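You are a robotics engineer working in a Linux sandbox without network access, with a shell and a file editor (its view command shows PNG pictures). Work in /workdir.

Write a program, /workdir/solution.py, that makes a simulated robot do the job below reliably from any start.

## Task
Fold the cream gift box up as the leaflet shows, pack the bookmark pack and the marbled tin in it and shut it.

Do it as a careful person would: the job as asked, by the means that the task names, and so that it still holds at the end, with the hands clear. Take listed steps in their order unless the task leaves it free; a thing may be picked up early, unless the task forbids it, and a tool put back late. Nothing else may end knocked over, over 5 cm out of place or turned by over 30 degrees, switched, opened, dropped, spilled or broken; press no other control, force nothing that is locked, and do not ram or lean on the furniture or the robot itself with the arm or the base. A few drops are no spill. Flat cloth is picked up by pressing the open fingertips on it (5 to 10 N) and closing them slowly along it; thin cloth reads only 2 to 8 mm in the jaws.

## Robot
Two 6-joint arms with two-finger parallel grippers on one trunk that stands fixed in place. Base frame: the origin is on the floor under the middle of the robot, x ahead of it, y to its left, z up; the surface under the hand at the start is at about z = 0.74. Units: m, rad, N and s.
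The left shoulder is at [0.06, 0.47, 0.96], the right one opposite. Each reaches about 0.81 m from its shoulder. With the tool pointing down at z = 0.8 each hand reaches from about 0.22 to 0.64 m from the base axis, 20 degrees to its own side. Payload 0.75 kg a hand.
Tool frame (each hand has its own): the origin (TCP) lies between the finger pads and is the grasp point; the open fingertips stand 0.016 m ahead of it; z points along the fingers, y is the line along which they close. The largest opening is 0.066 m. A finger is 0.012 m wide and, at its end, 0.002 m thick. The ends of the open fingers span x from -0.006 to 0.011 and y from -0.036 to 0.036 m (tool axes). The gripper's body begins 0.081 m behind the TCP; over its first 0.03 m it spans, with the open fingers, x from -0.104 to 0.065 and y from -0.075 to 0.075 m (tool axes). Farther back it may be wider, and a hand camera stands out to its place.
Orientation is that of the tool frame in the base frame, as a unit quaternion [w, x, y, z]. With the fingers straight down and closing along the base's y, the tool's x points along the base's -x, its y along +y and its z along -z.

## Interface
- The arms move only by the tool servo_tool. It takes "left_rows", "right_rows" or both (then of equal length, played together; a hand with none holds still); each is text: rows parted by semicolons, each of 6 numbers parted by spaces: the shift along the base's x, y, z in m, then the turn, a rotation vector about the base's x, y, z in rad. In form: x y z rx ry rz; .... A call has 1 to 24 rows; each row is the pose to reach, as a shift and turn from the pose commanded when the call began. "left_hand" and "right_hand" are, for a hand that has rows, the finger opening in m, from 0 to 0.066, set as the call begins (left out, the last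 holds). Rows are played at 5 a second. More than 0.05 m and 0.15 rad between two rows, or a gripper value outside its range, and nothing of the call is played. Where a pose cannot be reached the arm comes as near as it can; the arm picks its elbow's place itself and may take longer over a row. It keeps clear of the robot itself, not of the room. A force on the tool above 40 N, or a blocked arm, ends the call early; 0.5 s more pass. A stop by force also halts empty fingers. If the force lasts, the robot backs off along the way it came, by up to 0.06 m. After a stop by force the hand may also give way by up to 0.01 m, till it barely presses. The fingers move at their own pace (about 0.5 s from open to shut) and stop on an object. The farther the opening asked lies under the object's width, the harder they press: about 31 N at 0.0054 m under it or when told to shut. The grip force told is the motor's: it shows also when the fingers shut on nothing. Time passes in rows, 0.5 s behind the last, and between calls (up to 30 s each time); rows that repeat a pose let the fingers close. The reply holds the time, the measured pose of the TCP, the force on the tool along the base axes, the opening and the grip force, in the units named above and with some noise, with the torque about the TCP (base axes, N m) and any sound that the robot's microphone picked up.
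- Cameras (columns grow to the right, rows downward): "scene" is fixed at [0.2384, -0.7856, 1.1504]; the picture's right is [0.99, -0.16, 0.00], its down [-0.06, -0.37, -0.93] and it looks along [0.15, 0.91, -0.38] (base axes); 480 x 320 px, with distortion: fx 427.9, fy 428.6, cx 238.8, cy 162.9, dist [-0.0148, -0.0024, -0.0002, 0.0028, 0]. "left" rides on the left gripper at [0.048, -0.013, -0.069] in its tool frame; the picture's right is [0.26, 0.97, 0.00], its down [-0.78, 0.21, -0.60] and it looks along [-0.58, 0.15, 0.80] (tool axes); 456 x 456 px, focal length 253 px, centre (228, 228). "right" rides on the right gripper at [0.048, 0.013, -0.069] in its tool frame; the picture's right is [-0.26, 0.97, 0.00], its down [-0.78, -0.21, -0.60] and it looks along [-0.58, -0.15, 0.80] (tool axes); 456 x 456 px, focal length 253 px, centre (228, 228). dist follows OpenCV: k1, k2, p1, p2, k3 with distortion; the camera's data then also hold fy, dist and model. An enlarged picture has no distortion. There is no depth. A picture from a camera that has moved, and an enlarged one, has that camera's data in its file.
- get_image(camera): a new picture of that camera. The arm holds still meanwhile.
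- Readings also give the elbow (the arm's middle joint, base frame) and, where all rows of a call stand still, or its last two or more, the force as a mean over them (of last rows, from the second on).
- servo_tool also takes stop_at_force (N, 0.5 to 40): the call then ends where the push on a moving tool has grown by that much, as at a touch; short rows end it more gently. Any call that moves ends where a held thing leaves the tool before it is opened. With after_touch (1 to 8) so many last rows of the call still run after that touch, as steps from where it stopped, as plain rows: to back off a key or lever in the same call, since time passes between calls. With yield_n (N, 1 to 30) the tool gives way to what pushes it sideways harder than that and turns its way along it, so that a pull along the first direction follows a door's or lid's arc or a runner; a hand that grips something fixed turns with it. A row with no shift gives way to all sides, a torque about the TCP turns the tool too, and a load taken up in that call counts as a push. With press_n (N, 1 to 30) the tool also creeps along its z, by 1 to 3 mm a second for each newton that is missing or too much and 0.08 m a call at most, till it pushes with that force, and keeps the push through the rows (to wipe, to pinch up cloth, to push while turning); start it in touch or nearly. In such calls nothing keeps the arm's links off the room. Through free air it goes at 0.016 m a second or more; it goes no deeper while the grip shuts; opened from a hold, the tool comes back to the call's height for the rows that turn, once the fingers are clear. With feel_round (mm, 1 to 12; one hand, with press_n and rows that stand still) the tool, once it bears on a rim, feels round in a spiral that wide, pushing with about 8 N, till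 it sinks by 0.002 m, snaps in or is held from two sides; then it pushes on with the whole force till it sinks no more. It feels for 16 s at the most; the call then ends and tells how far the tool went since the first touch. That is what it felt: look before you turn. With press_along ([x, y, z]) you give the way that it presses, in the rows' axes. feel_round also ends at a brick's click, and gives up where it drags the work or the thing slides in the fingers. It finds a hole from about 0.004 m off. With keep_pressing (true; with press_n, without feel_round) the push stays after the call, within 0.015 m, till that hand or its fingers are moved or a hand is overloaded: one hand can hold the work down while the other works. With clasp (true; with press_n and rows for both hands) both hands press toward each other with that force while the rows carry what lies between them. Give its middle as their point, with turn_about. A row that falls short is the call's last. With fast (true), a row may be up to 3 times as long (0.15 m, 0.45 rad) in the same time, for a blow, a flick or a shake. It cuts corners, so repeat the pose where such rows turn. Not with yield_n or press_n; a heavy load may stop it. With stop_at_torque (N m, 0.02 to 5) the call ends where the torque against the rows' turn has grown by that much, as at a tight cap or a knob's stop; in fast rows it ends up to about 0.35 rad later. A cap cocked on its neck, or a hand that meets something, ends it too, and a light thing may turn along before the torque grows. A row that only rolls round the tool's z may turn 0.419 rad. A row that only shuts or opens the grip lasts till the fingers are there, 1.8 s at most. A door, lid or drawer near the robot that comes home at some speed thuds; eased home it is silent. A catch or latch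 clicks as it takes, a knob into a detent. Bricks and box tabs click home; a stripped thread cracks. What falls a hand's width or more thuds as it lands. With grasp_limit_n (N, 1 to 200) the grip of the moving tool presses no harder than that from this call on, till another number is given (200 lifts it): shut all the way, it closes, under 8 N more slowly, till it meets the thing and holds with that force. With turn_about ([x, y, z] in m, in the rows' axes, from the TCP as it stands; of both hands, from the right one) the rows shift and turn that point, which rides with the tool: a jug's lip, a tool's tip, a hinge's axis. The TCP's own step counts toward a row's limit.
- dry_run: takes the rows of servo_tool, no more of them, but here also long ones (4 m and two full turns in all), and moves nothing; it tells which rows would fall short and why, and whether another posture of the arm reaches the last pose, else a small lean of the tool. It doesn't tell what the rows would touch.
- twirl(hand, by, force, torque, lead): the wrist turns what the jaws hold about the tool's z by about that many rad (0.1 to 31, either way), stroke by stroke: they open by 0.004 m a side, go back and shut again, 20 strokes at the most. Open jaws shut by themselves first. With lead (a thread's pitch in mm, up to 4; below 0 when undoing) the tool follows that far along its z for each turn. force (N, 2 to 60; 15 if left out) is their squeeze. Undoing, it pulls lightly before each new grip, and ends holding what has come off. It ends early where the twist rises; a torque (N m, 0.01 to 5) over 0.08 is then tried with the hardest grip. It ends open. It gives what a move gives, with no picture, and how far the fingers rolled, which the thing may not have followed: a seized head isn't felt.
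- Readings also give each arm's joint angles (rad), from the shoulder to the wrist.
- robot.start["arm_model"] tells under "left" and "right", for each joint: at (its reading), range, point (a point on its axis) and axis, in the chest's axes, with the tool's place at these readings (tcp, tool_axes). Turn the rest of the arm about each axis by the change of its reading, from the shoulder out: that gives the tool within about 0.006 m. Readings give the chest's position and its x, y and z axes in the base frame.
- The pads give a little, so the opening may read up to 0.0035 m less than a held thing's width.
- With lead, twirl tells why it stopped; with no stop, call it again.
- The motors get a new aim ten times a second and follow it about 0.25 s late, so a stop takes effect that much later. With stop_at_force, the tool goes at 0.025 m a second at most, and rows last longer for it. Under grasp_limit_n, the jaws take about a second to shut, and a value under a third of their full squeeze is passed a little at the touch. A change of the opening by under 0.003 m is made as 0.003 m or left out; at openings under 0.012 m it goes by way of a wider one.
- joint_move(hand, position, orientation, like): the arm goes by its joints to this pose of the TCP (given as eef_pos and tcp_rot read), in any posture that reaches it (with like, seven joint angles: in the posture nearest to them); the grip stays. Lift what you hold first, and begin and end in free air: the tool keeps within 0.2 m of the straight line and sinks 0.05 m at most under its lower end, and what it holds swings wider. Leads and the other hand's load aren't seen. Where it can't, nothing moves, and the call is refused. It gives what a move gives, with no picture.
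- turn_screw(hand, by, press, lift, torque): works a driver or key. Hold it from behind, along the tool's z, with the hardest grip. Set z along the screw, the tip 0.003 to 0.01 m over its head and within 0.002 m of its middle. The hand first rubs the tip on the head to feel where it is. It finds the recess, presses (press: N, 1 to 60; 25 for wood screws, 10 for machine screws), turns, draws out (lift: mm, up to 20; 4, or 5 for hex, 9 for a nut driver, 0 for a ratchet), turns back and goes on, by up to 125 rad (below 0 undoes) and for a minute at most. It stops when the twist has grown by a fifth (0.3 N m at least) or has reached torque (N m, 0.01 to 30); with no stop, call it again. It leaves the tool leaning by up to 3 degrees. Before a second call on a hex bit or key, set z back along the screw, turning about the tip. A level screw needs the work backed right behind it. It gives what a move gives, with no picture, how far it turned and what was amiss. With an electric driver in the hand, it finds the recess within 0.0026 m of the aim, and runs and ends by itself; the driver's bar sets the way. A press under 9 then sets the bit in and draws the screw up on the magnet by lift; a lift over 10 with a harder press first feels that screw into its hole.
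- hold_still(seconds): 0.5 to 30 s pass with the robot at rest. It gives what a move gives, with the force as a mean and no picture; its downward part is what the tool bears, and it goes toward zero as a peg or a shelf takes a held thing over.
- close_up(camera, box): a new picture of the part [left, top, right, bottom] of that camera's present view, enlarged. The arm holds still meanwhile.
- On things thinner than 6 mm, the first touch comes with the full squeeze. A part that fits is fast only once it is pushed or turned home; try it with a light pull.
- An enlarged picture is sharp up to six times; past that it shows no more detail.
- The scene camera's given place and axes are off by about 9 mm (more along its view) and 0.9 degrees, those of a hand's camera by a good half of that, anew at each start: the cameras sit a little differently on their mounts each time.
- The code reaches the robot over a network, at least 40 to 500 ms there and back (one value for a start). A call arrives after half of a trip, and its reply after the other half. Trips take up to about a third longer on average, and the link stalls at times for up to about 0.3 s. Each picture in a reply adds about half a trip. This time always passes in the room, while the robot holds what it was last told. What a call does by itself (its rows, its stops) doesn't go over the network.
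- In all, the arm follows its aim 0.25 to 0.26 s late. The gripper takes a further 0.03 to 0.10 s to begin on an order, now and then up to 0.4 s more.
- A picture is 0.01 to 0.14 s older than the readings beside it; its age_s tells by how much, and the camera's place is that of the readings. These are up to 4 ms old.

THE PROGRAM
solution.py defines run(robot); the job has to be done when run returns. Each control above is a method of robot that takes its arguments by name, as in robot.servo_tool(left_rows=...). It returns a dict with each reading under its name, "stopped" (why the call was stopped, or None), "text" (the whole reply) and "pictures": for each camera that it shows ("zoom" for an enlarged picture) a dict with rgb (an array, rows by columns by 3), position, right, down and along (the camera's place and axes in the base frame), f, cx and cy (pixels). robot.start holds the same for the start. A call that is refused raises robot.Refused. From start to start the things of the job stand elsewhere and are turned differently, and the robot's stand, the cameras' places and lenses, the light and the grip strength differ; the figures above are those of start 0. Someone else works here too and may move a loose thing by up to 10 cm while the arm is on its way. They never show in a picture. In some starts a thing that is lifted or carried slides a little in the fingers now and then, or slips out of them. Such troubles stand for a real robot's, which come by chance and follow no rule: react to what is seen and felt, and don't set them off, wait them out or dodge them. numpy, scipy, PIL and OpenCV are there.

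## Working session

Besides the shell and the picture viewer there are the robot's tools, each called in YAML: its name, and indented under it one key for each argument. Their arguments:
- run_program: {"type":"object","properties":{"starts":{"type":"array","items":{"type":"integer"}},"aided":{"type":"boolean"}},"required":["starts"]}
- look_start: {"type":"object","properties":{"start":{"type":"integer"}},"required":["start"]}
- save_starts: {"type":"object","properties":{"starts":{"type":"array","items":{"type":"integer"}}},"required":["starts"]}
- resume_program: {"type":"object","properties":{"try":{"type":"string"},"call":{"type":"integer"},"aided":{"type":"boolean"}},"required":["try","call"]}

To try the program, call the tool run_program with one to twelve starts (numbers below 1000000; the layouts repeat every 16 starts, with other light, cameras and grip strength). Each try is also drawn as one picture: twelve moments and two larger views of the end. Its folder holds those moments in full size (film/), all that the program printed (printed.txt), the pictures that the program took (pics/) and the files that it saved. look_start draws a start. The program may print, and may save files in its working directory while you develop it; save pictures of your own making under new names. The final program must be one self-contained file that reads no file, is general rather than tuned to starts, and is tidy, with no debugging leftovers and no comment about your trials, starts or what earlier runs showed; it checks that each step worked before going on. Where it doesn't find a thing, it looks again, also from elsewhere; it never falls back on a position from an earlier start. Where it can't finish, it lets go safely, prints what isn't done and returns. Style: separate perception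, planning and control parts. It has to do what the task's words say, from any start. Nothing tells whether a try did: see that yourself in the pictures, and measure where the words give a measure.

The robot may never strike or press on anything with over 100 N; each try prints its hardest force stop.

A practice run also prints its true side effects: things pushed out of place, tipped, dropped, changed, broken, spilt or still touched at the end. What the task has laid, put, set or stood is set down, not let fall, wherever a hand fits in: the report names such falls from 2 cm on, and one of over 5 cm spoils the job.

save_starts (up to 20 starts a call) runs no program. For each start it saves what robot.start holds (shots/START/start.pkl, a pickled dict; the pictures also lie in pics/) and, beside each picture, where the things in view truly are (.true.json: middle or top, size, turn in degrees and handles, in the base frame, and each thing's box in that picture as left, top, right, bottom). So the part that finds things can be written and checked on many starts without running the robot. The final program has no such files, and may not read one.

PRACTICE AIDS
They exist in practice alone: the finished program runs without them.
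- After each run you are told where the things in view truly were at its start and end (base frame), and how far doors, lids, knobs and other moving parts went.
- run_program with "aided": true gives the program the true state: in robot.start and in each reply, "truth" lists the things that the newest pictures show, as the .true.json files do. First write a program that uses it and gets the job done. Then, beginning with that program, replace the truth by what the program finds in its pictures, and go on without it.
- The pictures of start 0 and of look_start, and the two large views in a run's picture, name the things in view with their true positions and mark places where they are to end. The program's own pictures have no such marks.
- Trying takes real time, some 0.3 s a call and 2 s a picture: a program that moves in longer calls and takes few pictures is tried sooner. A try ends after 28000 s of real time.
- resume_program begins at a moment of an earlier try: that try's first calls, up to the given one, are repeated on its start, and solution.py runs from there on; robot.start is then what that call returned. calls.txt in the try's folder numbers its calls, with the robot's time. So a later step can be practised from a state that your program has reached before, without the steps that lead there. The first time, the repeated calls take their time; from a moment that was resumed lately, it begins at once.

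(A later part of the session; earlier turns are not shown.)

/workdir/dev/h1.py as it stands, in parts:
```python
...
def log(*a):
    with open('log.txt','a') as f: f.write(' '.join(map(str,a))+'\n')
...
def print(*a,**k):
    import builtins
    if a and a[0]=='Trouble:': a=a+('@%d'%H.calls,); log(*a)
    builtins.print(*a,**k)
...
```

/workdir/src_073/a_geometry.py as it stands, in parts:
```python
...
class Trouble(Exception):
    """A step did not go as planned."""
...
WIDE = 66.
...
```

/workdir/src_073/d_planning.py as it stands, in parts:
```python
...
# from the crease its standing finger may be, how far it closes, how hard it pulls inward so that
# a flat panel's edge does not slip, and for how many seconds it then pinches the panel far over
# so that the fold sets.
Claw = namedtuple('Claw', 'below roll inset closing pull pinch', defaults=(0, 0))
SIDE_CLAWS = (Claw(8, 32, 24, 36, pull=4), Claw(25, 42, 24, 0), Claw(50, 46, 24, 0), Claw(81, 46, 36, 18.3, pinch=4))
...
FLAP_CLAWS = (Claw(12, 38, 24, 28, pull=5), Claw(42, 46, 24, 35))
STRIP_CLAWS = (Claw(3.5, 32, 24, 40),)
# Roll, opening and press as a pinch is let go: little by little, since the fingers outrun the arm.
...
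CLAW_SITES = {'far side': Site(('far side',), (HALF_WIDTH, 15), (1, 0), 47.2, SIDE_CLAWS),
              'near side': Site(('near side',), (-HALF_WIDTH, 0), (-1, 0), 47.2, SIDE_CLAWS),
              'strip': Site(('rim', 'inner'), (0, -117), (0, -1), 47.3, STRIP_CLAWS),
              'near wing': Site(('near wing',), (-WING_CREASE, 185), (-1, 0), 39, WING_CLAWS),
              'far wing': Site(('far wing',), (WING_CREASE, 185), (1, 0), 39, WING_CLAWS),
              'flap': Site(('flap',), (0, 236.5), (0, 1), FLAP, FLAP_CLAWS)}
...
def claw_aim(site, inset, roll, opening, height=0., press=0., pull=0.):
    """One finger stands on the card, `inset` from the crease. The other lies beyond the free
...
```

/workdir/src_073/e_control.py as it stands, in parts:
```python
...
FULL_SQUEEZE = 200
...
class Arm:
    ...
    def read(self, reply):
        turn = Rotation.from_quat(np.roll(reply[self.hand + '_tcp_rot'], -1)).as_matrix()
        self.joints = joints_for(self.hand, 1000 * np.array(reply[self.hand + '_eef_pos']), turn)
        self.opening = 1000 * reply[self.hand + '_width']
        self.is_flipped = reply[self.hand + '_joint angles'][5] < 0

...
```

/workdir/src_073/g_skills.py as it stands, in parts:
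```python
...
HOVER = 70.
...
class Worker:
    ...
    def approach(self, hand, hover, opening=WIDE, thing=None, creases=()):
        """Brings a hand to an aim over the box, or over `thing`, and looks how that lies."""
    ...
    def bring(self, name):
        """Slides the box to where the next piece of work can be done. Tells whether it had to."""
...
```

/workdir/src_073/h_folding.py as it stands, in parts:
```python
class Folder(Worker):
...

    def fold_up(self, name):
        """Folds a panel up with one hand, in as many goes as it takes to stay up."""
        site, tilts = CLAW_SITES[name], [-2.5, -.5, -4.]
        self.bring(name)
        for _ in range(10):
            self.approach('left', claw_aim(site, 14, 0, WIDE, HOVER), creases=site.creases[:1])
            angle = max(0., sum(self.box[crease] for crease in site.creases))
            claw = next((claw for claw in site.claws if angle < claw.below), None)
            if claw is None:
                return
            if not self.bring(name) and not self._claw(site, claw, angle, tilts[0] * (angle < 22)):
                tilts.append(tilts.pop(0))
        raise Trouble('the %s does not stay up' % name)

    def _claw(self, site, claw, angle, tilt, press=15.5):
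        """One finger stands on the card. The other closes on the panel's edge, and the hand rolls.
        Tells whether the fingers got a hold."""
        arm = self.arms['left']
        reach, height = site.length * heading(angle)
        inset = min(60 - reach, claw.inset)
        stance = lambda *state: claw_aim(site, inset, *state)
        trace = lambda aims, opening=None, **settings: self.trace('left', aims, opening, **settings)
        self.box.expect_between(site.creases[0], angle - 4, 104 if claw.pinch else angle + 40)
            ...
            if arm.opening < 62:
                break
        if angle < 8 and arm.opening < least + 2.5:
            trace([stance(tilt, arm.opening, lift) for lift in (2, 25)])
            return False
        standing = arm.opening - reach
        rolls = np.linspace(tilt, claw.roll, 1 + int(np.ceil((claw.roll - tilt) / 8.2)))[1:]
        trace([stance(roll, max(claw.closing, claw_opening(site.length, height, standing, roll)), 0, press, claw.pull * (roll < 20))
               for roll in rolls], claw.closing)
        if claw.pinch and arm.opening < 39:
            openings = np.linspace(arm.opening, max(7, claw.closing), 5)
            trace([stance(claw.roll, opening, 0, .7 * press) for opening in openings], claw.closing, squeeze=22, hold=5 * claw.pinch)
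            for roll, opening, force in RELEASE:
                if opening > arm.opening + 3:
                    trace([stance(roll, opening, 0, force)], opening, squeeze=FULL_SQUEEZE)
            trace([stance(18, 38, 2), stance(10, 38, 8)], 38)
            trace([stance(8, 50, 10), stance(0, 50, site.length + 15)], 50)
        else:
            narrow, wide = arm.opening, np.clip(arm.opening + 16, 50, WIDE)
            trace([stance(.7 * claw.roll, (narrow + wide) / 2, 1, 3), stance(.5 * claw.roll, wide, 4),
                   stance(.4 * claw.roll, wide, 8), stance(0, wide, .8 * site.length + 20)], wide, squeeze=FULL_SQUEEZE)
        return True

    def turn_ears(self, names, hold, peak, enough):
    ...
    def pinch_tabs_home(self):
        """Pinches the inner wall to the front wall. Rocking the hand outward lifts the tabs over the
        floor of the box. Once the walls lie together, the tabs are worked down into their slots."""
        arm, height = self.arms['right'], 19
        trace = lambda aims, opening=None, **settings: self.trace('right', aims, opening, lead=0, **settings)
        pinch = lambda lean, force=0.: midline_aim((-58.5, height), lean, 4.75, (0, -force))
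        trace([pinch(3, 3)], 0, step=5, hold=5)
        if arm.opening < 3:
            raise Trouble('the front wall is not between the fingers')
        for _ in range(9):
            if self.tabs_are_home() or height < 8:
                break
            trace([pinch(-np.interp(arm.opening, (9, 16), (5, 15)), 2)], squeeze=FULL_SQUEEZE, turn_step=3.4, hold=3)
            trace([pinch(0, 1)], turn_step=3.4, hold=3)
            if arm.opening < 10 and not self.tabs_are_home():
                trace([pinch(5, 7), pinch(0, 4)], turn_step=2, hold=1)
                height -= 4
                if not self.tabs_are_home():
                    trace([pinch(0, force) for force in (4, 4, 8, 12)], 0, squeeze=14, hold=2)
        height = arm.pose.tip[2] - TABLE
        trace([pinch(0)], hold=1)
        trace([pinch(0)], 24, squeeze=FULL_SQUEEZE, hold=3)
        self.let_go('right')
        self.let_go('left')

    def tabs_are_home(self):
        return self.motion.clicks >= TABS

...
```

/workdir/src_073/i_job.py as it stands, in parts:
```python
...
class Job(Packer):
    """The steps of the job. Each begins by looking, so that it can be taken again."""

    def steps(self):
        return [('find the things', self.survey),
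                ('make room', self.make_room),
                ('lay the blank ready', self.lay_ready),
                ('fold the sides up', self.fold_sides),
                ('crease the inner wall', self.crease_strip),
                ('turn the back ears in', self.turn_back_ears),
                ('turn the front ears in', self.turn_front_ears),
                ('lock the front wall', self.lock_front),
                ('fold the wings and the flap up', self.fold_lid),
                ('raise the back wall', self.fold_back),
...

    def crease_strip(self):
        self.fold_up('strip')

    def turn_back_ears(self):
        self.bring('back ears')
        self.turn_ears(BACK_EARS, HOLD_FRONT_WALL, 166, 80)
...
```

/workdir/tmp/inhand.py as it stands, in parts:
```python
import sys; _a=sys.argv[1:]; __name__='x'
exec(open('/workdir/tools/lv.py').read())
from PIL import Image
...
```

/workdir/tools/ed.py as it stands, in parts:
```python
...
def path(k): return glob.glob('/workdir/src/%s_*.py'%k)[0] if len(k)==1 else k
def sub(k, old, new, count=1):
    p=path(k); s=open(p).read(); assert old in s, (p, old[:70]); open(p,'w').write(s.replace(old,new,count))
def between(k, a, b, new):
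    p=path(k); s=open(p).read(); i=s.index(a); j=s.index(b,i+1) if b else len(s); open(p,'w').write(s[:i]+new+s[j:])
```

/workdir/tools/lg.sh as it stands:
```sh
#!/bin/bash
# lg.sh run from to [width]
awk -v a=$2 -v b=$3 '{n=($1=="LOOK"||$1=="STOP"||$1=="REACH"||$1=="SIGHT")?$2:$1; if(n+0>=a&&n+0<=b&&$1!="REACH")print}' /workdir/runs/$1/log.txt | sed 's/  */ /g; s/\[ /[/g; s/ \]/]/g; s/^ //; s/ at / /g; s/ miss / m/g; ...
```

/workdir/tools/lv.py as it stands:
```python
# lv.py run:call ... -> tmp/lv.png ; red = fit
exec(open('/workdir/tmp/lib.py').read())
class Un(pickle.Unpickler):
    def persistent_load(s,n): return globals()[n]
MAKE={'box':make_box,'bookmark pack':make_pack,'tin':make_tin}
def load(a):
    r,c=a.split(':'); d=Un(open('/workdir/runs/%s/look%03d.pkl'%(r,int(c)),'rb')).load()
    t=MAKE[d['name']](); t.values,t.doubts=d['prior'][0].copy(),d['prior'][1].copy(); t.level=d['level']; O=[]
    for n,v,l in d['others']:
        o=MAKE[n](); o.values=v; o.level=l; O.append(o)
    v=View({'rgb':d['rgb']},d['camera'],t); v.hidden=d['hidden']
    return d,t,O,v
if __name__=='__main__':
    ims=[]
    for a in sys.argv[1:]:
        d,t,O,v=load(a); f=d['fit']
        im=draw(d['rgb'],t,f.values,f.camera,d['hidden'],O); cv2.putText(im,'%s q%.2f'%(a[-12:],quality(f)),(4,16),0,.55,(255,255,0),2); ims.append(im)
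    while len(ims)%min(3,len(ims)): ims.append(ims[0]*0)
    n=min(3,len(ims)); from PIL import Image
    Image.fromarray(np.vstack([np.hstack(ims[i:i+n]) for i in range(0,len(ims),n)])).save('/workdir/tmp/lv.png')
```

```bash
cd /workdir; cat > tmp/cl5.py <<'EOF'
import glob,re,sys
for r in sorted(glob.glob('/workdir/runs/073_*')):
    L=open(r+'/log.txt').read().split('\n'); out=[]; step=None; seq=[]
    for l in L:
        m=re.match(r'== STEP (\d+)',l)
        if m: step=int(m.group(1))
        if step not in (3,8): continue
        m=re.match(r'\s*(\d+) t\d+ L n(\d+) at \[(.*?)\] miss \[.*?\] w([\d.]+) F\[.*?\] g(\d+)',l)
        if m:
            z=float(m.group(3).split()[2]); w=float(m.group(4)); g=int(m.group(5))
            if z<40 and w<63: seq.append('%.0f'%w)
        if l.startswith('LOOK') and seq:
            out.append(','.join(seq[:3])); seq=[]
    print(r[-2:],' | '.join(out))
EOF
python3 tmp/cl5.py
```

```text
61 61,52 | 56,45 | 57,30 | 46,21,20 | 60,52 | 59,48 | 54,16 | 43,22,18 | 57,29 | 57,32,3 | 34,7,7 | 58,42 | 58,9,8 | 55,38 | 56,37 | 49,34
66 58,50 | 59,43 | 58,37 | 52,21,20 | 58,54 | 58,46 | 61,18 | 44,22,18 | 59,41 | 59,29,7 | 56,42 | 58,8,8 | 56,36 | 55,34 | 50,34
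67 59,49 | 58,47 | 53,28 | 52,22,20 | 58,49 | 57,47 | 55,28 | 48,24,20 | 59,45 | 58,37,7 | 57,36 | 56,41 | 54,22,7 | 58,40 | 58,43 | 54,34
68 58,52 | 58,44 | 56,32 | 48,22,19 | 60,55 | 59,46 | 54,28 | 50,22,18 | 56,42 | 56,34,7 | 57,36 | 60,17,4 | 43,7,6 | 57,43 | 58,34
70 61,55 | 56,46 | 58,37 | 52,20,19 | 60,53 | 57,49 | 57,16 | 49,22,20 | 60,50 | 60,35,7 | 58,40 | 58,30,8 | 57,43 | 55,35
71 58,53 | 57,46 | 56,36 | 44,44,44 | 50,19,16 | 46,19,18 | 54,46 | 58,48 | 57,27 | 54,25,20 | 56,43 | 59,36,7 | 56,43 | 59,37,8 | 55,40 | 55,36 | 48,34
72 57,47 | 55,46 | 58,22 | 44,43,44 | 54,22,20 | 59,37 | 58,47 | 57,27 | 54,25,20 | 58,46 | 57,32,2 | 41,16,7 | 59,27 | 59,25,8 | 57,27,26 | 61,34
74 58,37 | 57,44 | 44,44,44 | 54,2 | 47,22,20 | 44,44,44 | 60,35 | 58,46 | 55,13 | 44,44,44 | 47,21,18 | 57,33 | 58,44 | 58,21,7 | 60,30 | 62,62,62 | 60,28 | 61,42 | 50,33
76 59,46 | 56,45 | 57,33 | 46,22,20 | 60,50 | 56,46 | 61,36 | 50,23,18 | 58,28,28 | 59,36,7 | 56,36 | 60,37,8 | 55,27,27 | 57,37 | 50,32
77 57,39 | 60,47 | 59,24 | 50,22,20 | 60,38 | 57,43 | 57,20 | 48,20,19 | 55,38 | 54,30,2 | 34,12,7 | 59,42 | 61,31,7 | 57,27 | 57,32
78 58,49 | 57,42 | 59,34 | 52,21,19 | 59,37 | 58,48 | 52,2 | 50,22,17
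79 59,52 | 59,46 | 58,38 | 50,21,19 | 59,52 | 57,47 | 57,29 | 52,22,16 | 59,29,28 | 58,36,7 | 55,46 | 56,33,8 | 52,44 | 58,38 | 50,35
```

```bash
cd /workdir; cat > tmp/e74.py <<'EOF'
import sys; sys.path.insert(0,'/workdir/tools')
from ed import *
sub('d','''# a flat panel's edge does not slip, and for how many seconds it then pinches the panel far over
# so that the fold sets.
Claw = namedtuple('Claw', 'below roll inset closing pull pinch', defaults=(0, 0))''','''# a flat panel's edge does not slip, for how many seconds it then pinches the panel far over so
# that the fold sets, and under which opening the rolled hand has lost the edge.
Claw = namedtuple('Claw', 'below roll inset closing pull pinch lost', defaults=(0, 0, 0))''')
sub('d','STRIP_CLAWS = (Claw(3.5, 32, 24, 40),)','STRIP_CLAWS = (Claw(3.5, 32, 24, 40, lost=46),)')
between('h','    def fold_up(self, name):','    def _claw(','''    def fold_up(self, name, flat=False):
        """Folds a panel up with one hand, in as many goes as it takes to stay up.
        A panel counts as `flat`, however it looks, till the fingers have had a hold of it."""
        site, tilts = CLAW_SITES[name], [-2.5, -.5, -4.]
        self.bring(name)
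        for _ in range(10):
            self.approach('left', claw_aim(site, 14, 0, WIDE, HOVER), creases=site.creases[:1])
            angle = 0. if flat else max(0., sum(self.box[crease] for crease in site.creases))
            claw = next((claw for claw in site.claws if angle < claw.below), None)
            if claw is None:
                return
            if not self.bring(name):
                flat = not self._claw(site, claw, angle, tilts[0] * (angle < 22))
                if flat:
                    tilts.append(tilts.pop(0))
        raise Trouble('the %s does not stay up' % name)

''')
sub('h','''               for roll in rolls], claw.closing)
        if claw.pinch''','''               for roll in rolls], claw.closing)
        held = arm.opening >= claw.lost
        if claw.pinch''')
sub('h','''wide, squeeze=FULL_SQUEEZE)
        return True
''','''wide, squeeze=FULL_SQUEEZE)
        return held
''')
sub('i','''    def crease_strip(self):
        self.fold_up('strip')
''','''    def crease_strip(self):
        """Leaves the edge of the inner wall standing off the table, for a finger to get under."""
        self.fold_up('strip', flat=True)
        self.strip_is_creased = True
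''')
sub('i','''        if not self.tabs_are_home():
            self.bring('front')
''','''        if not self.tabs_are_home():
            if self.box['front'] < 10 and not self.strip_is_creased:
                self.crease_strip()
            self.bring('front')
            self.strip_is_creased = False
''')
sub('i','''    """The steps of the job. Each begins by looking, so that it can be taken again."""

''','''    """The steps of the job. Each begins by looking, so that it can be taken again."""

    strip_is_creased = False

''')
sub('i','tries=6','tries=8')
EOF
python3 tmp/e74.py; a=$(grep '== STEP 11' runs/073_start61/log.txt | awk '{print $NF}'); tools/lg.sh 073_start61 $((a+4)) $((a+40)) 175 | sed 's/| .*//'; cat src/f_watch.py
```

```text
497 t894 R n6 [145.9 -305.9 96.2] m[-0.5 0.9 0.2] w66.0 F[1. -0. 4.] g0 
498 t895 R n3 [145.7 -305.9 75.1] m[-0.6 0.9 1.1] w66.0 F[1. 0. 3.] g0 
LOOK 499 r tin ok=1 q=0.50 n=36 tries=1 cpu0.0 spot [510.1 -350.1 -0.2] d[0.5 0.1 -0.] bias [-0.3 -0.1 -0.9] true [512. -350. 750.] -140
500 t897 R n2 [146.9 -305.3 29.4] m[0.1 1.4 0.4] w66.0 F[2. 1. 3.] g0 
501 t898 R n3 [146.1 -307.9 3.6] m[-0.7 -1.2 -0.4] w66.0 F[0. -0. 3.] g0 
502 t901 R n7 [145.5 -308. 2.2] m[-1.3 -1.4 -1.8] w49.2 F[-3. -1. 5.] g16 
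503 t902 R n3 [145.8 -305.1 73.4] m[-1. 1.6 -1.6] w49.2 F[0. 1. -6.] g16 
504 t906 R n12 [28.8 7.6 75.7] m[-2.3 4.1 0.7] w49.2 F[-10. -14. -0.] g16 
LOOK 505 r box ok=0 q=0.40 n=50 tries=2 cpu1.7 spot [392. -31.9 -4.2] d[0.1 -0.5 1.1] bias [-0.3 -0.1 -0.9] err [-5. -1.1 0.9] fr=91/90~2 ri=74/80~2 in=98/99~2 ba=39/37~2 li=5
506 t909 R n3 [28.9 8. 151.6] m[-2.2 4.5 -0.2] w49.2 F[-0. -1. -4.] g16 
LOOK 507 r box ok=0 q=0.41 n=144 tries=2 cpu2.2 spot [392.9 -30.5 -5.4] d[1. 0.8 -0.1] bias [-0.3 -0.1 -0.9] err [-4.1 0. -0.2] fr=91/90~2 ri=74/80~2 in=98/99~2 ba=39/37~2 li=
508 t913 R n3 [30.4 7.5 77.6] m[-0.6 4. 2.6] w49.2 F[0. 2. 3.] g16 
509 t917 R n12 [146.7 -306.3 74.4] m[-0. 0.4 -0.6] w49.2 F[12. 5. -4.] g16 
510 t918 R n3 [147. -305.7 38.3] m[0.3 0.9 -0.7] w49.2 F[2. 1. 4.] g16 
511 t920 R n4 [146.5 -307.2 3.2] m[-0.3 -0.5 0.2] w49.2 F[1. 1. 4.] g16 
512 t922 R n5 [146.4 -308.1 85.3] m[-0.3 -1.4 1.3] w61.4 F[1. 1. -6.] g0 
513 t922 R n1 [146.7 -307.8 88.2] m[-0. -1.1 0.2] w61.4 F[1. -1. -6.] g0 
514 t924 R n5 [147.9 -306.6 133.7] m[1.1 0.1 0.7] w66.0 F[2. 0. -5.] g0 
515 t926 R n3 [147.1 -307. 178.8] m[0.3 -0.3 0.4] w66.0 F[2. 1. -5.] g0 
516 t928 R n6 [-39.7 -240.8 225.8] m[0.2 2.6 3.8] w66.0 F[6. 6. 2.] g0 
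517 t929 R n3 [-40. -240.6 199.1] m[-0.1 2.7 -0.9] w66.0 F[-0. 1. 4.] g0 
518 t932 R n9 [139.2 -295.4 206.7] m[0.4 0.1 0.1] w66.0 F[-8. -5. -2.] g0 
519 t933 R n3 [140.1 -294.7 185.1] m[1.2 0.8 0.5] w66.0 F[1. -0. 3.] g0 
LOOK 520 r tin ok=1 q=0.68 n=36 tries=1 cpu0.0 spot [510.3 -347.3 -0.2] d[0.1 2.8 -0.] bias [-0. -0.2 -0.5] true [513. -349. 750.] -139
521 t937 R n8 [146.8 -304.4 97.9] m[0.1 -0.6 1.9] w66.0 F[2. 0. 3.] g0 
522 t938 R n3 [146.5 -304.3 74.] m[-0.2 -0.4 0.] w66.0 F[0. 1. 3.] g0 
LOOK 523 r tin ok=1 q=0.45 n=36 tries=1 cpu0.0 spot [511.2 -348.6 -0.2] d[0.9 -1.3 -0.] bias [-0.5 0.6 -1.1] true [513. -349. 750.] -139
524 t940 R n2 [147.9 -303.5 30.] m[0.3 1.6 1.] w66.0 F[2. 0. 4.] g0 
525 t941 R n3 [147.4 -305.7 4.1] m[-0.3 -0.6 0.1] w66.0 F[1. 1. 3.] g0 
526 t946 R n7 [146.3 -306.1 2.5] m[-1.4 -1. -1.5] w0.0 F[-3. -1. 2.] g4 
527 t947 R n1 [146.7 -303.9 7.4] m[-1. 1.2 -0.6] w0.0 F[0. -0. -7.] g4 
528 t949 R n5 [148. -303.4 52.1] m[0.4 1.7 -0.9] w13.9 F[0. -0. -6.] g0 
529 t951 R n5 [148.3 -303.3 178.1] m[0.7 1.8 -0.3] w13.9 F[1. 1. -4.] g0 
530 t953 R n6 [-38.1 -243.2 224.9] m[1.8 0.1 2.9] w65.7 F[6. 5. -0.] g0 
531 t954 R n3 [-39.8 -242.5 198.8] m[0.1 0.8 -1.2] w65.7 F[1. 1. 4.] g0 
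532 t957 R n9 [137.5 -295.3 206.4] m[-0.8 -0.3 -0.1] w65.7 F[-9. -4. -2.] g0 
533 t958 R n3 [138.3 -295.8 184.2] m[-0.1 -0.8 -0.3] w65.7 F[1. 0. 4.] g0 
# ======================================================================================
# Keeping track of the things
# ======================================================================================

Shot = namedtuple('Shot', 'hand picture joints opening other_arm')
OTHER_HAND = {'left': 'right', 'right': 'left'}

# How far off, and by how much turned, a thing is searched for.
NEAR, MOVED, LOST = (15, 6), (130, 45), (200, 180)
# How far the spot of a thing may be off.
AT_REST, TOUCHED = np.array([3., 3., 1.]), np.array([8., 8., 3.])


class Watch:
    """Takes pictures, and keeps track of where the things are and how far the box is folded."""

    def __init__(self, motion):
        self.motion, self.arms = motion, motion.arms
        self.box, self.items = make_box(), [make_pack(), make_tin()]
        self.known, self.ground = [self.box], None
        self.calibration = Calibration({hand: arm.eye for hand, arm in self.arms.items()})
        pictures = motion.robot.start['pictures']
        self.survey = [self._shot(hand, pictures[hand]) for hand in HANDS]

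    def _shot(self, hand, picture):
        arm = self.arms[hand]
        return Shot(hand, picture, arm.eye.joints_of(stated_camera(picture)), arm.opening,
                    self.arms[OTHER_HAND[hand]].balls())

    def shoot(self, hand):
        return self._shot(hand, self.motion.call('get_image', camera=hand)['pictures'][hand])

    def view(self, shot, thing=None):
        eye = self.arms[shot.hand].eye
        view = View(shot.picture, eye.camera(shot.joints), thing)
        view.hide_fingers(*eye.tool(shot.joints), shot.opening)
        view.hide_balls(*shot.other_arm)
        return view

    def others(self, thing):
        return [other for other in self.known if other is not thing]

    def search_blank(self):
        """Finds the blank roughly, anywhere in the scene or the latest pictures of the survey."""
        picture = self.motion.call('get_image', camera='scene')['pictures']['scene']
        views = [View(picture, stated_camera(picture), self.box)] + [self.view(shot, self.box) for shot in self.survey[-4:]]
        for arm in self.arms.values():
            views[0].hide_balls(*arm.balls())
        self.box.values[:3] = search_spot(self.box, np.r_[440, 100, 0, self.box.values[3:]], views, 270, 180, 18)

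    def sight_blank(self, shot):
        """Learns from a picture of the flat blank where the hand truly is. Tells whether it showed."""
        eye = self.arms[shot.hand].eye
        self.survey.append(shot)
        eye.camera_place = camera_by_fingers([s.picture for s in self.survey if s.hand == shot.hand], eye.mount)
        view = self.view(shot, self.box)
        view.camera = search_camera(self.box, view, 12 if self.calibration.count(shot.hand) < 2 else 6)
        self.box.doubts[:3] = .01
        fit = refine(self.box, self.box.values, view, UNCALIBRATED, (12, 8, 6, 4, 3, 2, 2))
        self.box.doubts[:3] = AT_REST
        if quality(fit) < .6:
            return False
        self.calibration.add(shot.hand, shot.joints, fit)
        self.box.values[:3], eye.bias = self.calibration.spots[-1], np.zeros(3)
        return True

    def search_item(self, item, shots):
        """Finds an item anywhere in some pictures. Tells whether it showed."""
        views, others = [self.view(shot, item) for shot in shots], self.others(item)
        item.level, item.doubts[:] = 0., 100
        item.values[:] = search_spot(item, np.array([440., -60., 0.]), views, 330, 180, 9, others)
        best = max((locate(item, view, 20, 20, others) for view in views), key=quality)
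        return self._adopt(item, best)

    def map_table(self):
        self.ground = TableMap([(self.view(shot), self.known) for shot in self.survey], self.known)

    def look(self, hand, thing, searches=(NEAR,), load=None, guesses=({},)):
        """Fits a thing to a new picture, searching as widely as need be. Tells whether it showed.
        `load` is an item in the hand. Each of the `guesses` gives angles that creases may have."""
        shot = self.shoot(hand)
        view = self.view(shot, thing)
        if load:
            pose = self.arms[hand].pose
            ends = np.outer(np.linspace(-.5, .5, 5), (load.length - load.width) * pose.turn[:, 0])
            view.hide_balls(pose.tcp + ends, np.full(5, .75 * load.width))
        for span, turn_span in searches:
            fits = [locate(thing.supposing(guess, (span, turn_span) != NEAR), view, span,
                           turn_span * (1 if thing.creases else 3), self.others(thing)) for guess in guesses]
            fit = max(fits, key=quality)
            if self._adopt(thing, fit):
                self.arms[hand].eye.settle(shot.joints, fit.camera)
                return True
        return False

    def slip_in_hand(self, hand, item, yaw, grip_height):
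        """Looks by how much an item in the hand lies off the middle of the fingers."""
        tip, held = self.arms[hand].pose.tip, copy.copy(item)
        held.values, held.doubts, held.level = np.r_[tip[:2], yaw], np.full(3, 100.), tip[2] - TABLE - grip_height
        view = self.view(self.shoot(hand), held)
        view.shrink(3)
        fit = locate(held, view, 18, 6, self.others(item))
        slip = fit.values - fit.camera.position + view.camera.position - tip
        return slip * [1, 1, 0] * (quality(fit) > .4)

    def _adopt(self, thing, fit):
        if quality(fit) < thing.least_quality:
            return False
        thing.values = fit.values
        thing.doubts = np.maximum(fit.doubts, np.r_[AT_REST, np.where(fit.values[3:] > 3, 2, .5)])
        if thing not in self.known:
            self.known.append(thing)
        return True
```

```bash
cd /workdir; python3 tools/lv.py 073_start61:505 073_start61:507; cat src/c_perception.py | sed -n 1,260p; tools/lg.sh 073_start61 534 550 175 | sed 's/| .*//' | grep LOOK
```

```text
# ======================================================================================
# Perception
# ======================================================================================

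TABLE_CODE, SHADED_CODE = colour_code([COLOURS['table'], COLOURS['shaded']])

# The corners of one finger, in the tool frame, with y counted from its inner face.
FINGER = np.array([(x, y, z) for z, x_range, thickness in ((17, (-4, 9), 3), (-20, (-18, 23), 18),
                                                           (-50, (-30, 35), 30))
                   for x in x_range for y in (-1, thickness)], float)
# The outline of an open finger's end, as the hand's camera sees it.
FINGERTIP = np.array([(15.3, 43.3, -14), (9.5, 32.1, 13.7), (.2, 31.6, 12.7), (-9, 34, -14)])


class Camera:
    """A pinhole. The columns of `axes` are the picture's right, its down and the line of sight."""

    def __init__(self, position, axes, focal=250., centre=(0., 0.)):
        self.position, self.axes, self.focal, self.centre = position, axes, focal, np.array(centre)

    def project(self, points):
        seen = (points - self.position) @ self.axes
        depth = np.where(seen[..., 2:] > 5, seen[..., 2:], np.nan)
        return self.centre + self.focal * seen[..., :2] / depth

    def rays(self, pixels):
        return unit(np.c_[(pixels - self.centre) / self.focal, np.ones(len(pixels))]) @ self.axes.T

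    def moved(self, twist):
        return Camera(self.position + twist[:3], rotation(twist[3:]) @ self.axes, self.focal, self.centre)


def stated_camera(picture):
    """The camera of a picture, placed as the robot reads it."""
    left, _, right = np.linalg.svd(np.array([picture['right'], picture['down'], picture['along']]).T)
    return Camera(1000 * np.array(picture['position']), left @ right, picture['f'],
                  (picture['cx'] - .5, picture['cy'] - .5))


def as_background(codes, thing):
    """Colour codes in which reds pass for the table, unless the thing that is looked for is red."""
    if thing is None or thing.is_red:
        return codes
    redness = np.clip((codes[..., 1:2] - 1.3) / .6, 0, 1)
    return codes + redness * (TABLE_CODE - codes)


class View:
    """A picture in which to look for a thing, its camera, and which of its pixels the robot hides."""

    def __init__(self, picture, camera, thing=None):
        self.camera = camera
        self.code = as_background(colour_code(picture['rgb']), thing)
        self.hidden = np.zeros(self.code.shape[:2], np.uint8)
        self.blurred = {}

    def hide_fingers(self, tcp, turn, opening):
        for sign in (1, -1):
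            pixels = self.camera.project((FINGER + [0, opening / 2, 0]) * [1, sign, 1] @ turn.T + tcp)
            pixels = pixels[np.isfinite(pixels[:, 0])].astype(np.int32)
            cv2.fillConvexPoly(self.hidden, cv2.convexHull(pixels), 1)

    def hide_balls(self, centres, radii):
        depths = (centres - self.camera.position) @ self.camera.axes[:, 2]
        for pixel, radius, depth in zip(self.camera.project(centres), radii, depths):
            if depth > radius:
                cv2.circle(self.hidden, tuple(int(v) for v in pixel), int(self.camera.focal * radius / depth), 1, -1)

    def shrink(self, factor):
        """Brings the picture down to fewer pixels, for a thing that is very near."""
        self.code, self.hidden = (cv2.resize(image, None, fx=1 / factor, fy=1 / factor, interpolation=cv2.INTER_AREA)
                                  for image in (self.code, self.hidden))
        camera = self.camera
        self.camera = Camera(camera.position, camera.axes, camera.focal / factor, (camera.centre + .5) / factor - .5)

    def colours(self, pixels, blur):
        """Colour codes at a two-dimensional array of pixels; NaN where nothing is seen."""
        if not pixels.size:
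            return np.zeros(pixels.shape[:2] + (3,))
        blur = round(2 * blur) / 2 + .2
        if blur not in self.blurred:
            self.blurred[blur] = cv2.GaussianBlur(self.code, (0, 0), blur)
            self.blurred[blur][cv2.dilate(self.hidden, np.ones((int(2 * blur) + 3,) * 2)) > 0] = np.nan
        pixels = np.clip(np.nan_to_num(pixels, nan=-9), -9, 9999).astype(np.float32)
        return cv2.remap(self.blurred[blur], pixels, None, cv2.INTER_LINEAR, borderValue=(np.nan,) * 3)


def render(pieces, eye, rays):
    """How far each ray gets among the (slab, frame) pieces, and the colour code that it meets."""
    depths, codes = np.full(len(rays), np.inf), np.tile(TABLE_CODE, (len(rays), 1))
    for slab, (axes, origin) in pieces:
        depth, face = slab.first_hit((eye - origin) @ axes, rays @ axes)
        nearer = depth < depths
        shade = slab.is_card * np.clip(1 - 1.2 * slab.normals @ axes[2], 0, 1)
        palette = slab.codes + shade[:, None] * (SHADED_CODE - slab.codes)
        depths[nearer], codes[nearer] = depth[nearer], palette[face[nearer]]
    return depths, codes


class Edges:
    """The points on a thing's edges at which a camera should see a change of colour, `reach`
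    pixels to either side."""

    def __init__(self, thing, values, camera, reach, others=(), ignored=()):
        frames = thing.frames(values)
        pieces = list(zip(thing.slabs, frames))
        pieces += [piece for other in others for piece in zip(other.slabs, other.frames())]
        points = thing.edge_points(values)
        tangents = np.vstack([slab.tangents @ axes.T for slab, (axes, _) in zip(thing.slabs, frames)])
        pixels = camera.project(points)
        runs = np.nan_to_num(camera.project(points + tangents) - pixels)
        pixels, normals = np.nan_to_num(pixels), unit(runs[:, ::-1] * [1, -1])
        probes = np.vstack([pixels, pixels - reach * normals, pixels + reach * normals])
        depths, codes = render(pieces, camera.position, camera.rays(probes))
        distances = np.linalg.norm(points - camera.position, axis=1)
        contrast = np.subtract(*np.split(as_background(codes, thing), 3)[1:])
        strength = np.linalg.norm(contrast, axis=1)
        foreshortening = np.linalg.norm(runs, axis=1) * distances / camera.focal
        parts = np.concatenate([[slab.part] * len(slab.points) for slab in thing.slabs])
        self.chosen = ((depths[:len(points)] > distances - 1.5) & (strength > .25) & (foreshortening > .3)
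                       & ~np.isin(parts, ignored))
        self.points, self.pixels, self.normals, self.parts, self.strength, self.contrast = (
            array[self.chosen] for array in (points, pixels, normals, parts, strength, unit(contrast)))

    def responses(self, view, offsets, reach):
        """How much of the expected change of colour shows at each offset across each edge."""
        side = lambda shift: view.colours(
            self.pixels[:, None] + (offsets + shift)[:, None] * self.normals[:, None], reach * .4)
        change = np.einsum('nok,nk->no', side(-reach) - side(reach), self.contrast)
        return change / self.strength[:, None]


def evidence(responses):
    """Edges that show count for a guess, edges that are missing count against it."""
    return np.nansum(np.clip(responses, -.3, .8) - .2, -1)


class Template:
    """Pairs of points to either side of a thing's edges, for coarse searches in steps of `step`."""

    def __init__(self, thing, values, eye, step, most, others=()):
        self.step, self.middle = step, to_world(values[:3], [0, 0, 0])[0]
        sight = unit(self.middle - eye)
        right = unit(np.cross(sight, [0, 1, 0]))
        camera = Camera(eye, np.stack([right, np.cross(sight, right), sight], 1), np.linalg.norm(self.middle - eye))
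        edges = Edges(thing, values, camera, .8 * step, others, thing.doubtful_parts())
        sparse = slice(None, None, 1 + len(edges.points) // most)
        rays = [camera.rays(edges.pixels + sign * .8 * step * edges.normals) for sign in (-1, 1)]
        self.sides = [(eye + ray * (edges.points[:, 2:] - eye[2]) / ray[:, 2:])[sparse] for ray in rays]
        self.expected = (edges.contrast / edges.strength[:, None])[sparse]

    def best(self, guesses, place, views):
        """The guess that the pictures bear out best. `place` moves points as guesses say."""
        scores = np.zeros(len(guesses))
        for start in range(0, len(guesses), 4000):
            chunk = slice(start, start + 4000)
            sides = [place(guesses[chunk], side) for side in self.sides]
            for view in views:
                blur = .35 * self.step * view.camera.focal / np.linalg.norm(self.middle - view.camera.position)
                first, second = (view.colours(view.camera.project(side), blur) for side in sides)
                scores[chunk] += evidence(np.einsum('snk,nk->sn', first - second, self.expected))
        return guesses[scores.argmax()]


def steps_up_to(limit, size):
    return size * np.arange(-np.ceil(limit / size), np.ceil(limit / size) + 1)


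def search_spot(thing, values, views, span, turn_span, step, others=()):
    """The best spot within `span` and `turn_span` of the given one."""
    eye = views[0].camera.position if span < 150 else to_world(values[:3], 600 * UP)[0]
    template = Template(thing, values, eye, step, 200 if span > 50 else 600, others)
    shifts = steps_up_to(span, step)
    turns = steps_up_to(min(turn_span, thing.turn_limit), step / DEG / thing.radius)
    place = lambda spots, points: to_world(spots, to_local(values[:3], points))
    return template.best(values[:3] + grid(shifts, shifts, turns), place, views)


def search_camera(thing, view, span):
    """The camera, turned by up to `span` about each of its axes so that the thing shows best."""
    eye = view.camera.position
    template = Template(thing, thing.values, eye, 8, 200)
    turns = steps_up_to(span * DEG, 7 / np.linalg.norm(template.middle - eye))
    guesses = grid(turns, turns, steps_up_to(span * DEG, 2 * DEG)) @ view.camera.axes.T
    best = template.best(guesses, lambda turns, points: eye + (points - eye) @ rotation(turns), [view])
    return view.camera.moved(np.r_[0, 0, 0, best])


def search_angle(thing, values, crease, view, camera, others):
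    """The angle of one crease, within its doubt, that the picture bears out best."""
    k = thing.index[crease]
    angles = thing.values[k] + np.arange(-2.5 * thing.doubts[k], 2.5 * thing.doubts[k] + 1, 2.5)
    scores = []
    for angle in angles:
        edges = Edges(thing, np.r_[values[:k], angle, values[k + 1:]], camera, 2, others)
        best = np.max(edges.responses(view, np.arange(-2., 2.5), 2), 1)
        scores.append(evidence(best - .15) - .5 * ((angle - thing.values[k]) / thing.doubts[k]) ** 2)
    return angles[np.argmax(scores)]


Fit = namedtuple('Fit', 'values doubts camera camera_covariance seen matched')


def refine(thing, values, view, camera_doubts, radii, others=(), ignored=()):
    """Draws the thing's edges onto those of the picture, by moving the thing and the camera as
    far as their doubts allow. `radii` tells how many pixels off to look, round by round."""
    count = len(values)
    prior = np.r_[thing.values, np.zeros(6)]
    firmness = np.r_[thing.doubts, camera_doubts] ** -2.
    state = np.r_[values, np.zeros(6)]
    for radius in radii:
        camera = view.camera.moved(state[count:])
        reach = max(1.5, radius / 3)
        edges = Edges(thing, state[:count], camera, reach, others, ignored)
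        offsets = np.arange(-radius - .5, radius + .6, .5)
        responses = edges.responses(view, offsets, reach)
        seen = np.isfinite(responses[:, abs(offsets) <= 2.5]).all(1)
        responses = np.nan_to_num(responses)
        peaks = 1 + np.argmax((responses * np.exp(-.5 * (offsets / radius) ** 2))[:, 1:-1], 1)
        before, peak, after = (responses[np.arange(len(peaks)), peaks + k] for k in (-1, 0, 1))
        found = offsets[peaks] + .25 * np.clip((after - before) / np.maximum(2 * peak - before - after, 1e-3), -1, 1)
        trust = seen * np.clip(2.5 * peak - .3, 0, 1) * np.minimum(edges.strength, 1)
        across = lambda shift: np.sum((camera.project(edges.points + shift) - edges.pixels) * edges.normals, 1)
        gradient = np.nan_to_num(np.stack([across(axis) for axis in np.eye(3)], 1))
        motions = [thing.edge_points(state[:count] + change)[edges.chosen] - edges.points for change in .1 * np.eye(count)]
        jacobian = np.c_[np.einsum('pnk,nk->np', 10 * np.array(motions), gradient), -gradient,
                         -np.cross(edges.points - camera.position, gradient)]
        change, scale = np.zeros(count + 6), max(.8, radius / 3)
        for _ in range(6):
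            misfit = found - jacobian @ change
            weights = trust / (1 + (misfit / scale) ** 2) ** 2 / (2 * scale) ** 2
            covariance = np.linalg.inv(jacobian.T @ (jacobian * weights[:, None]) + np.diag(firmness))
            change = covariance @ (jacobian.T @ (weights * found) + firmness * (prior - state))
        state += change
    matched = seen & (peak > .25) & (abs(misfit) < 1.3)
    return Fit(state[:count], np.sqrt(np.diag(covariance))[:count], view.camera.moved(state[count:]),
               covariance[count:, count:], edges.parts[seen], edges.parts[matched])


def quality(fit):
    """The share of the edges in view that were found where the fit puts them."""
    return len(fit.matched) / (len(fit.seen) + 8)


# How far a camera may be off: its place, and its turn in rad.
CALIBRATED = np.array([2., 2., 2., .005, .005, .004])
UNCALIBRATED = np.array([15., 15., 15., .08, .08, .08])


def locate(thing, view, span, turn_span, others=()):
    """Fits a thing that lies within `span` and `turn_span` of its last spot to a calibrated picture."""
    values = thing.values.copy()
    for step in [step for step in (18, 9) if span > 8 * step] + [3]:
        values[:3] = search_spot(thing, values, [view], span, turn_span, step, others)
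        span, turn_span = 1.3 * step, 1.3 * step / DEG / thing.radius
    rough = refine(thing, values, view, CALIBRATED, (5, 3), others, thing.doubtful_parts())
    values = rough.values
    for crease, k in thing.index.items():
        if thing.doubts[k] > 2.5:
            values[k] = search_angle(thing, values, crease, view, rough.camera, others)
LOOK 534 r tin ok=1 q=0.67 n=19 tries=2 cpu0.1 spot [427.5 -349.1 -0.5] d[-82.2 0.5 -0.2] bias [0. -0. -0.2] true [430. -350. 750.] -138
LOOK 537 r tin ok=1 q=0.80 n=36 tries=1 cpu0.0 spot [427.7 -349.8 -13.6] d[0.2 -0.7 -13.1] bias [-0. 0.4 -2.8] true [430. -350. 750.] -138
LOOK 543 r box ok=1 q=0.65 n=46 tries=1 cpu0.3 spot [392.6 -34. -6.3] d[0.7 -2.6 -1.] bias [-0.1 0.2 0.6] err [-4.4 -3.2 -1.2] fr=91/90~2 ri=74/80~2 in=98/99~2 ba=39/37~2 fl=4
LOOK 550 r tin ok=1 q=0.73 n=36 tries=1 cpu0.0 spot [424.1 -34.6 26.6] d[0.2 -0.7 -7.1] bias [-0. 0.1 -0.7] true [428. -34. 753.] -91
```

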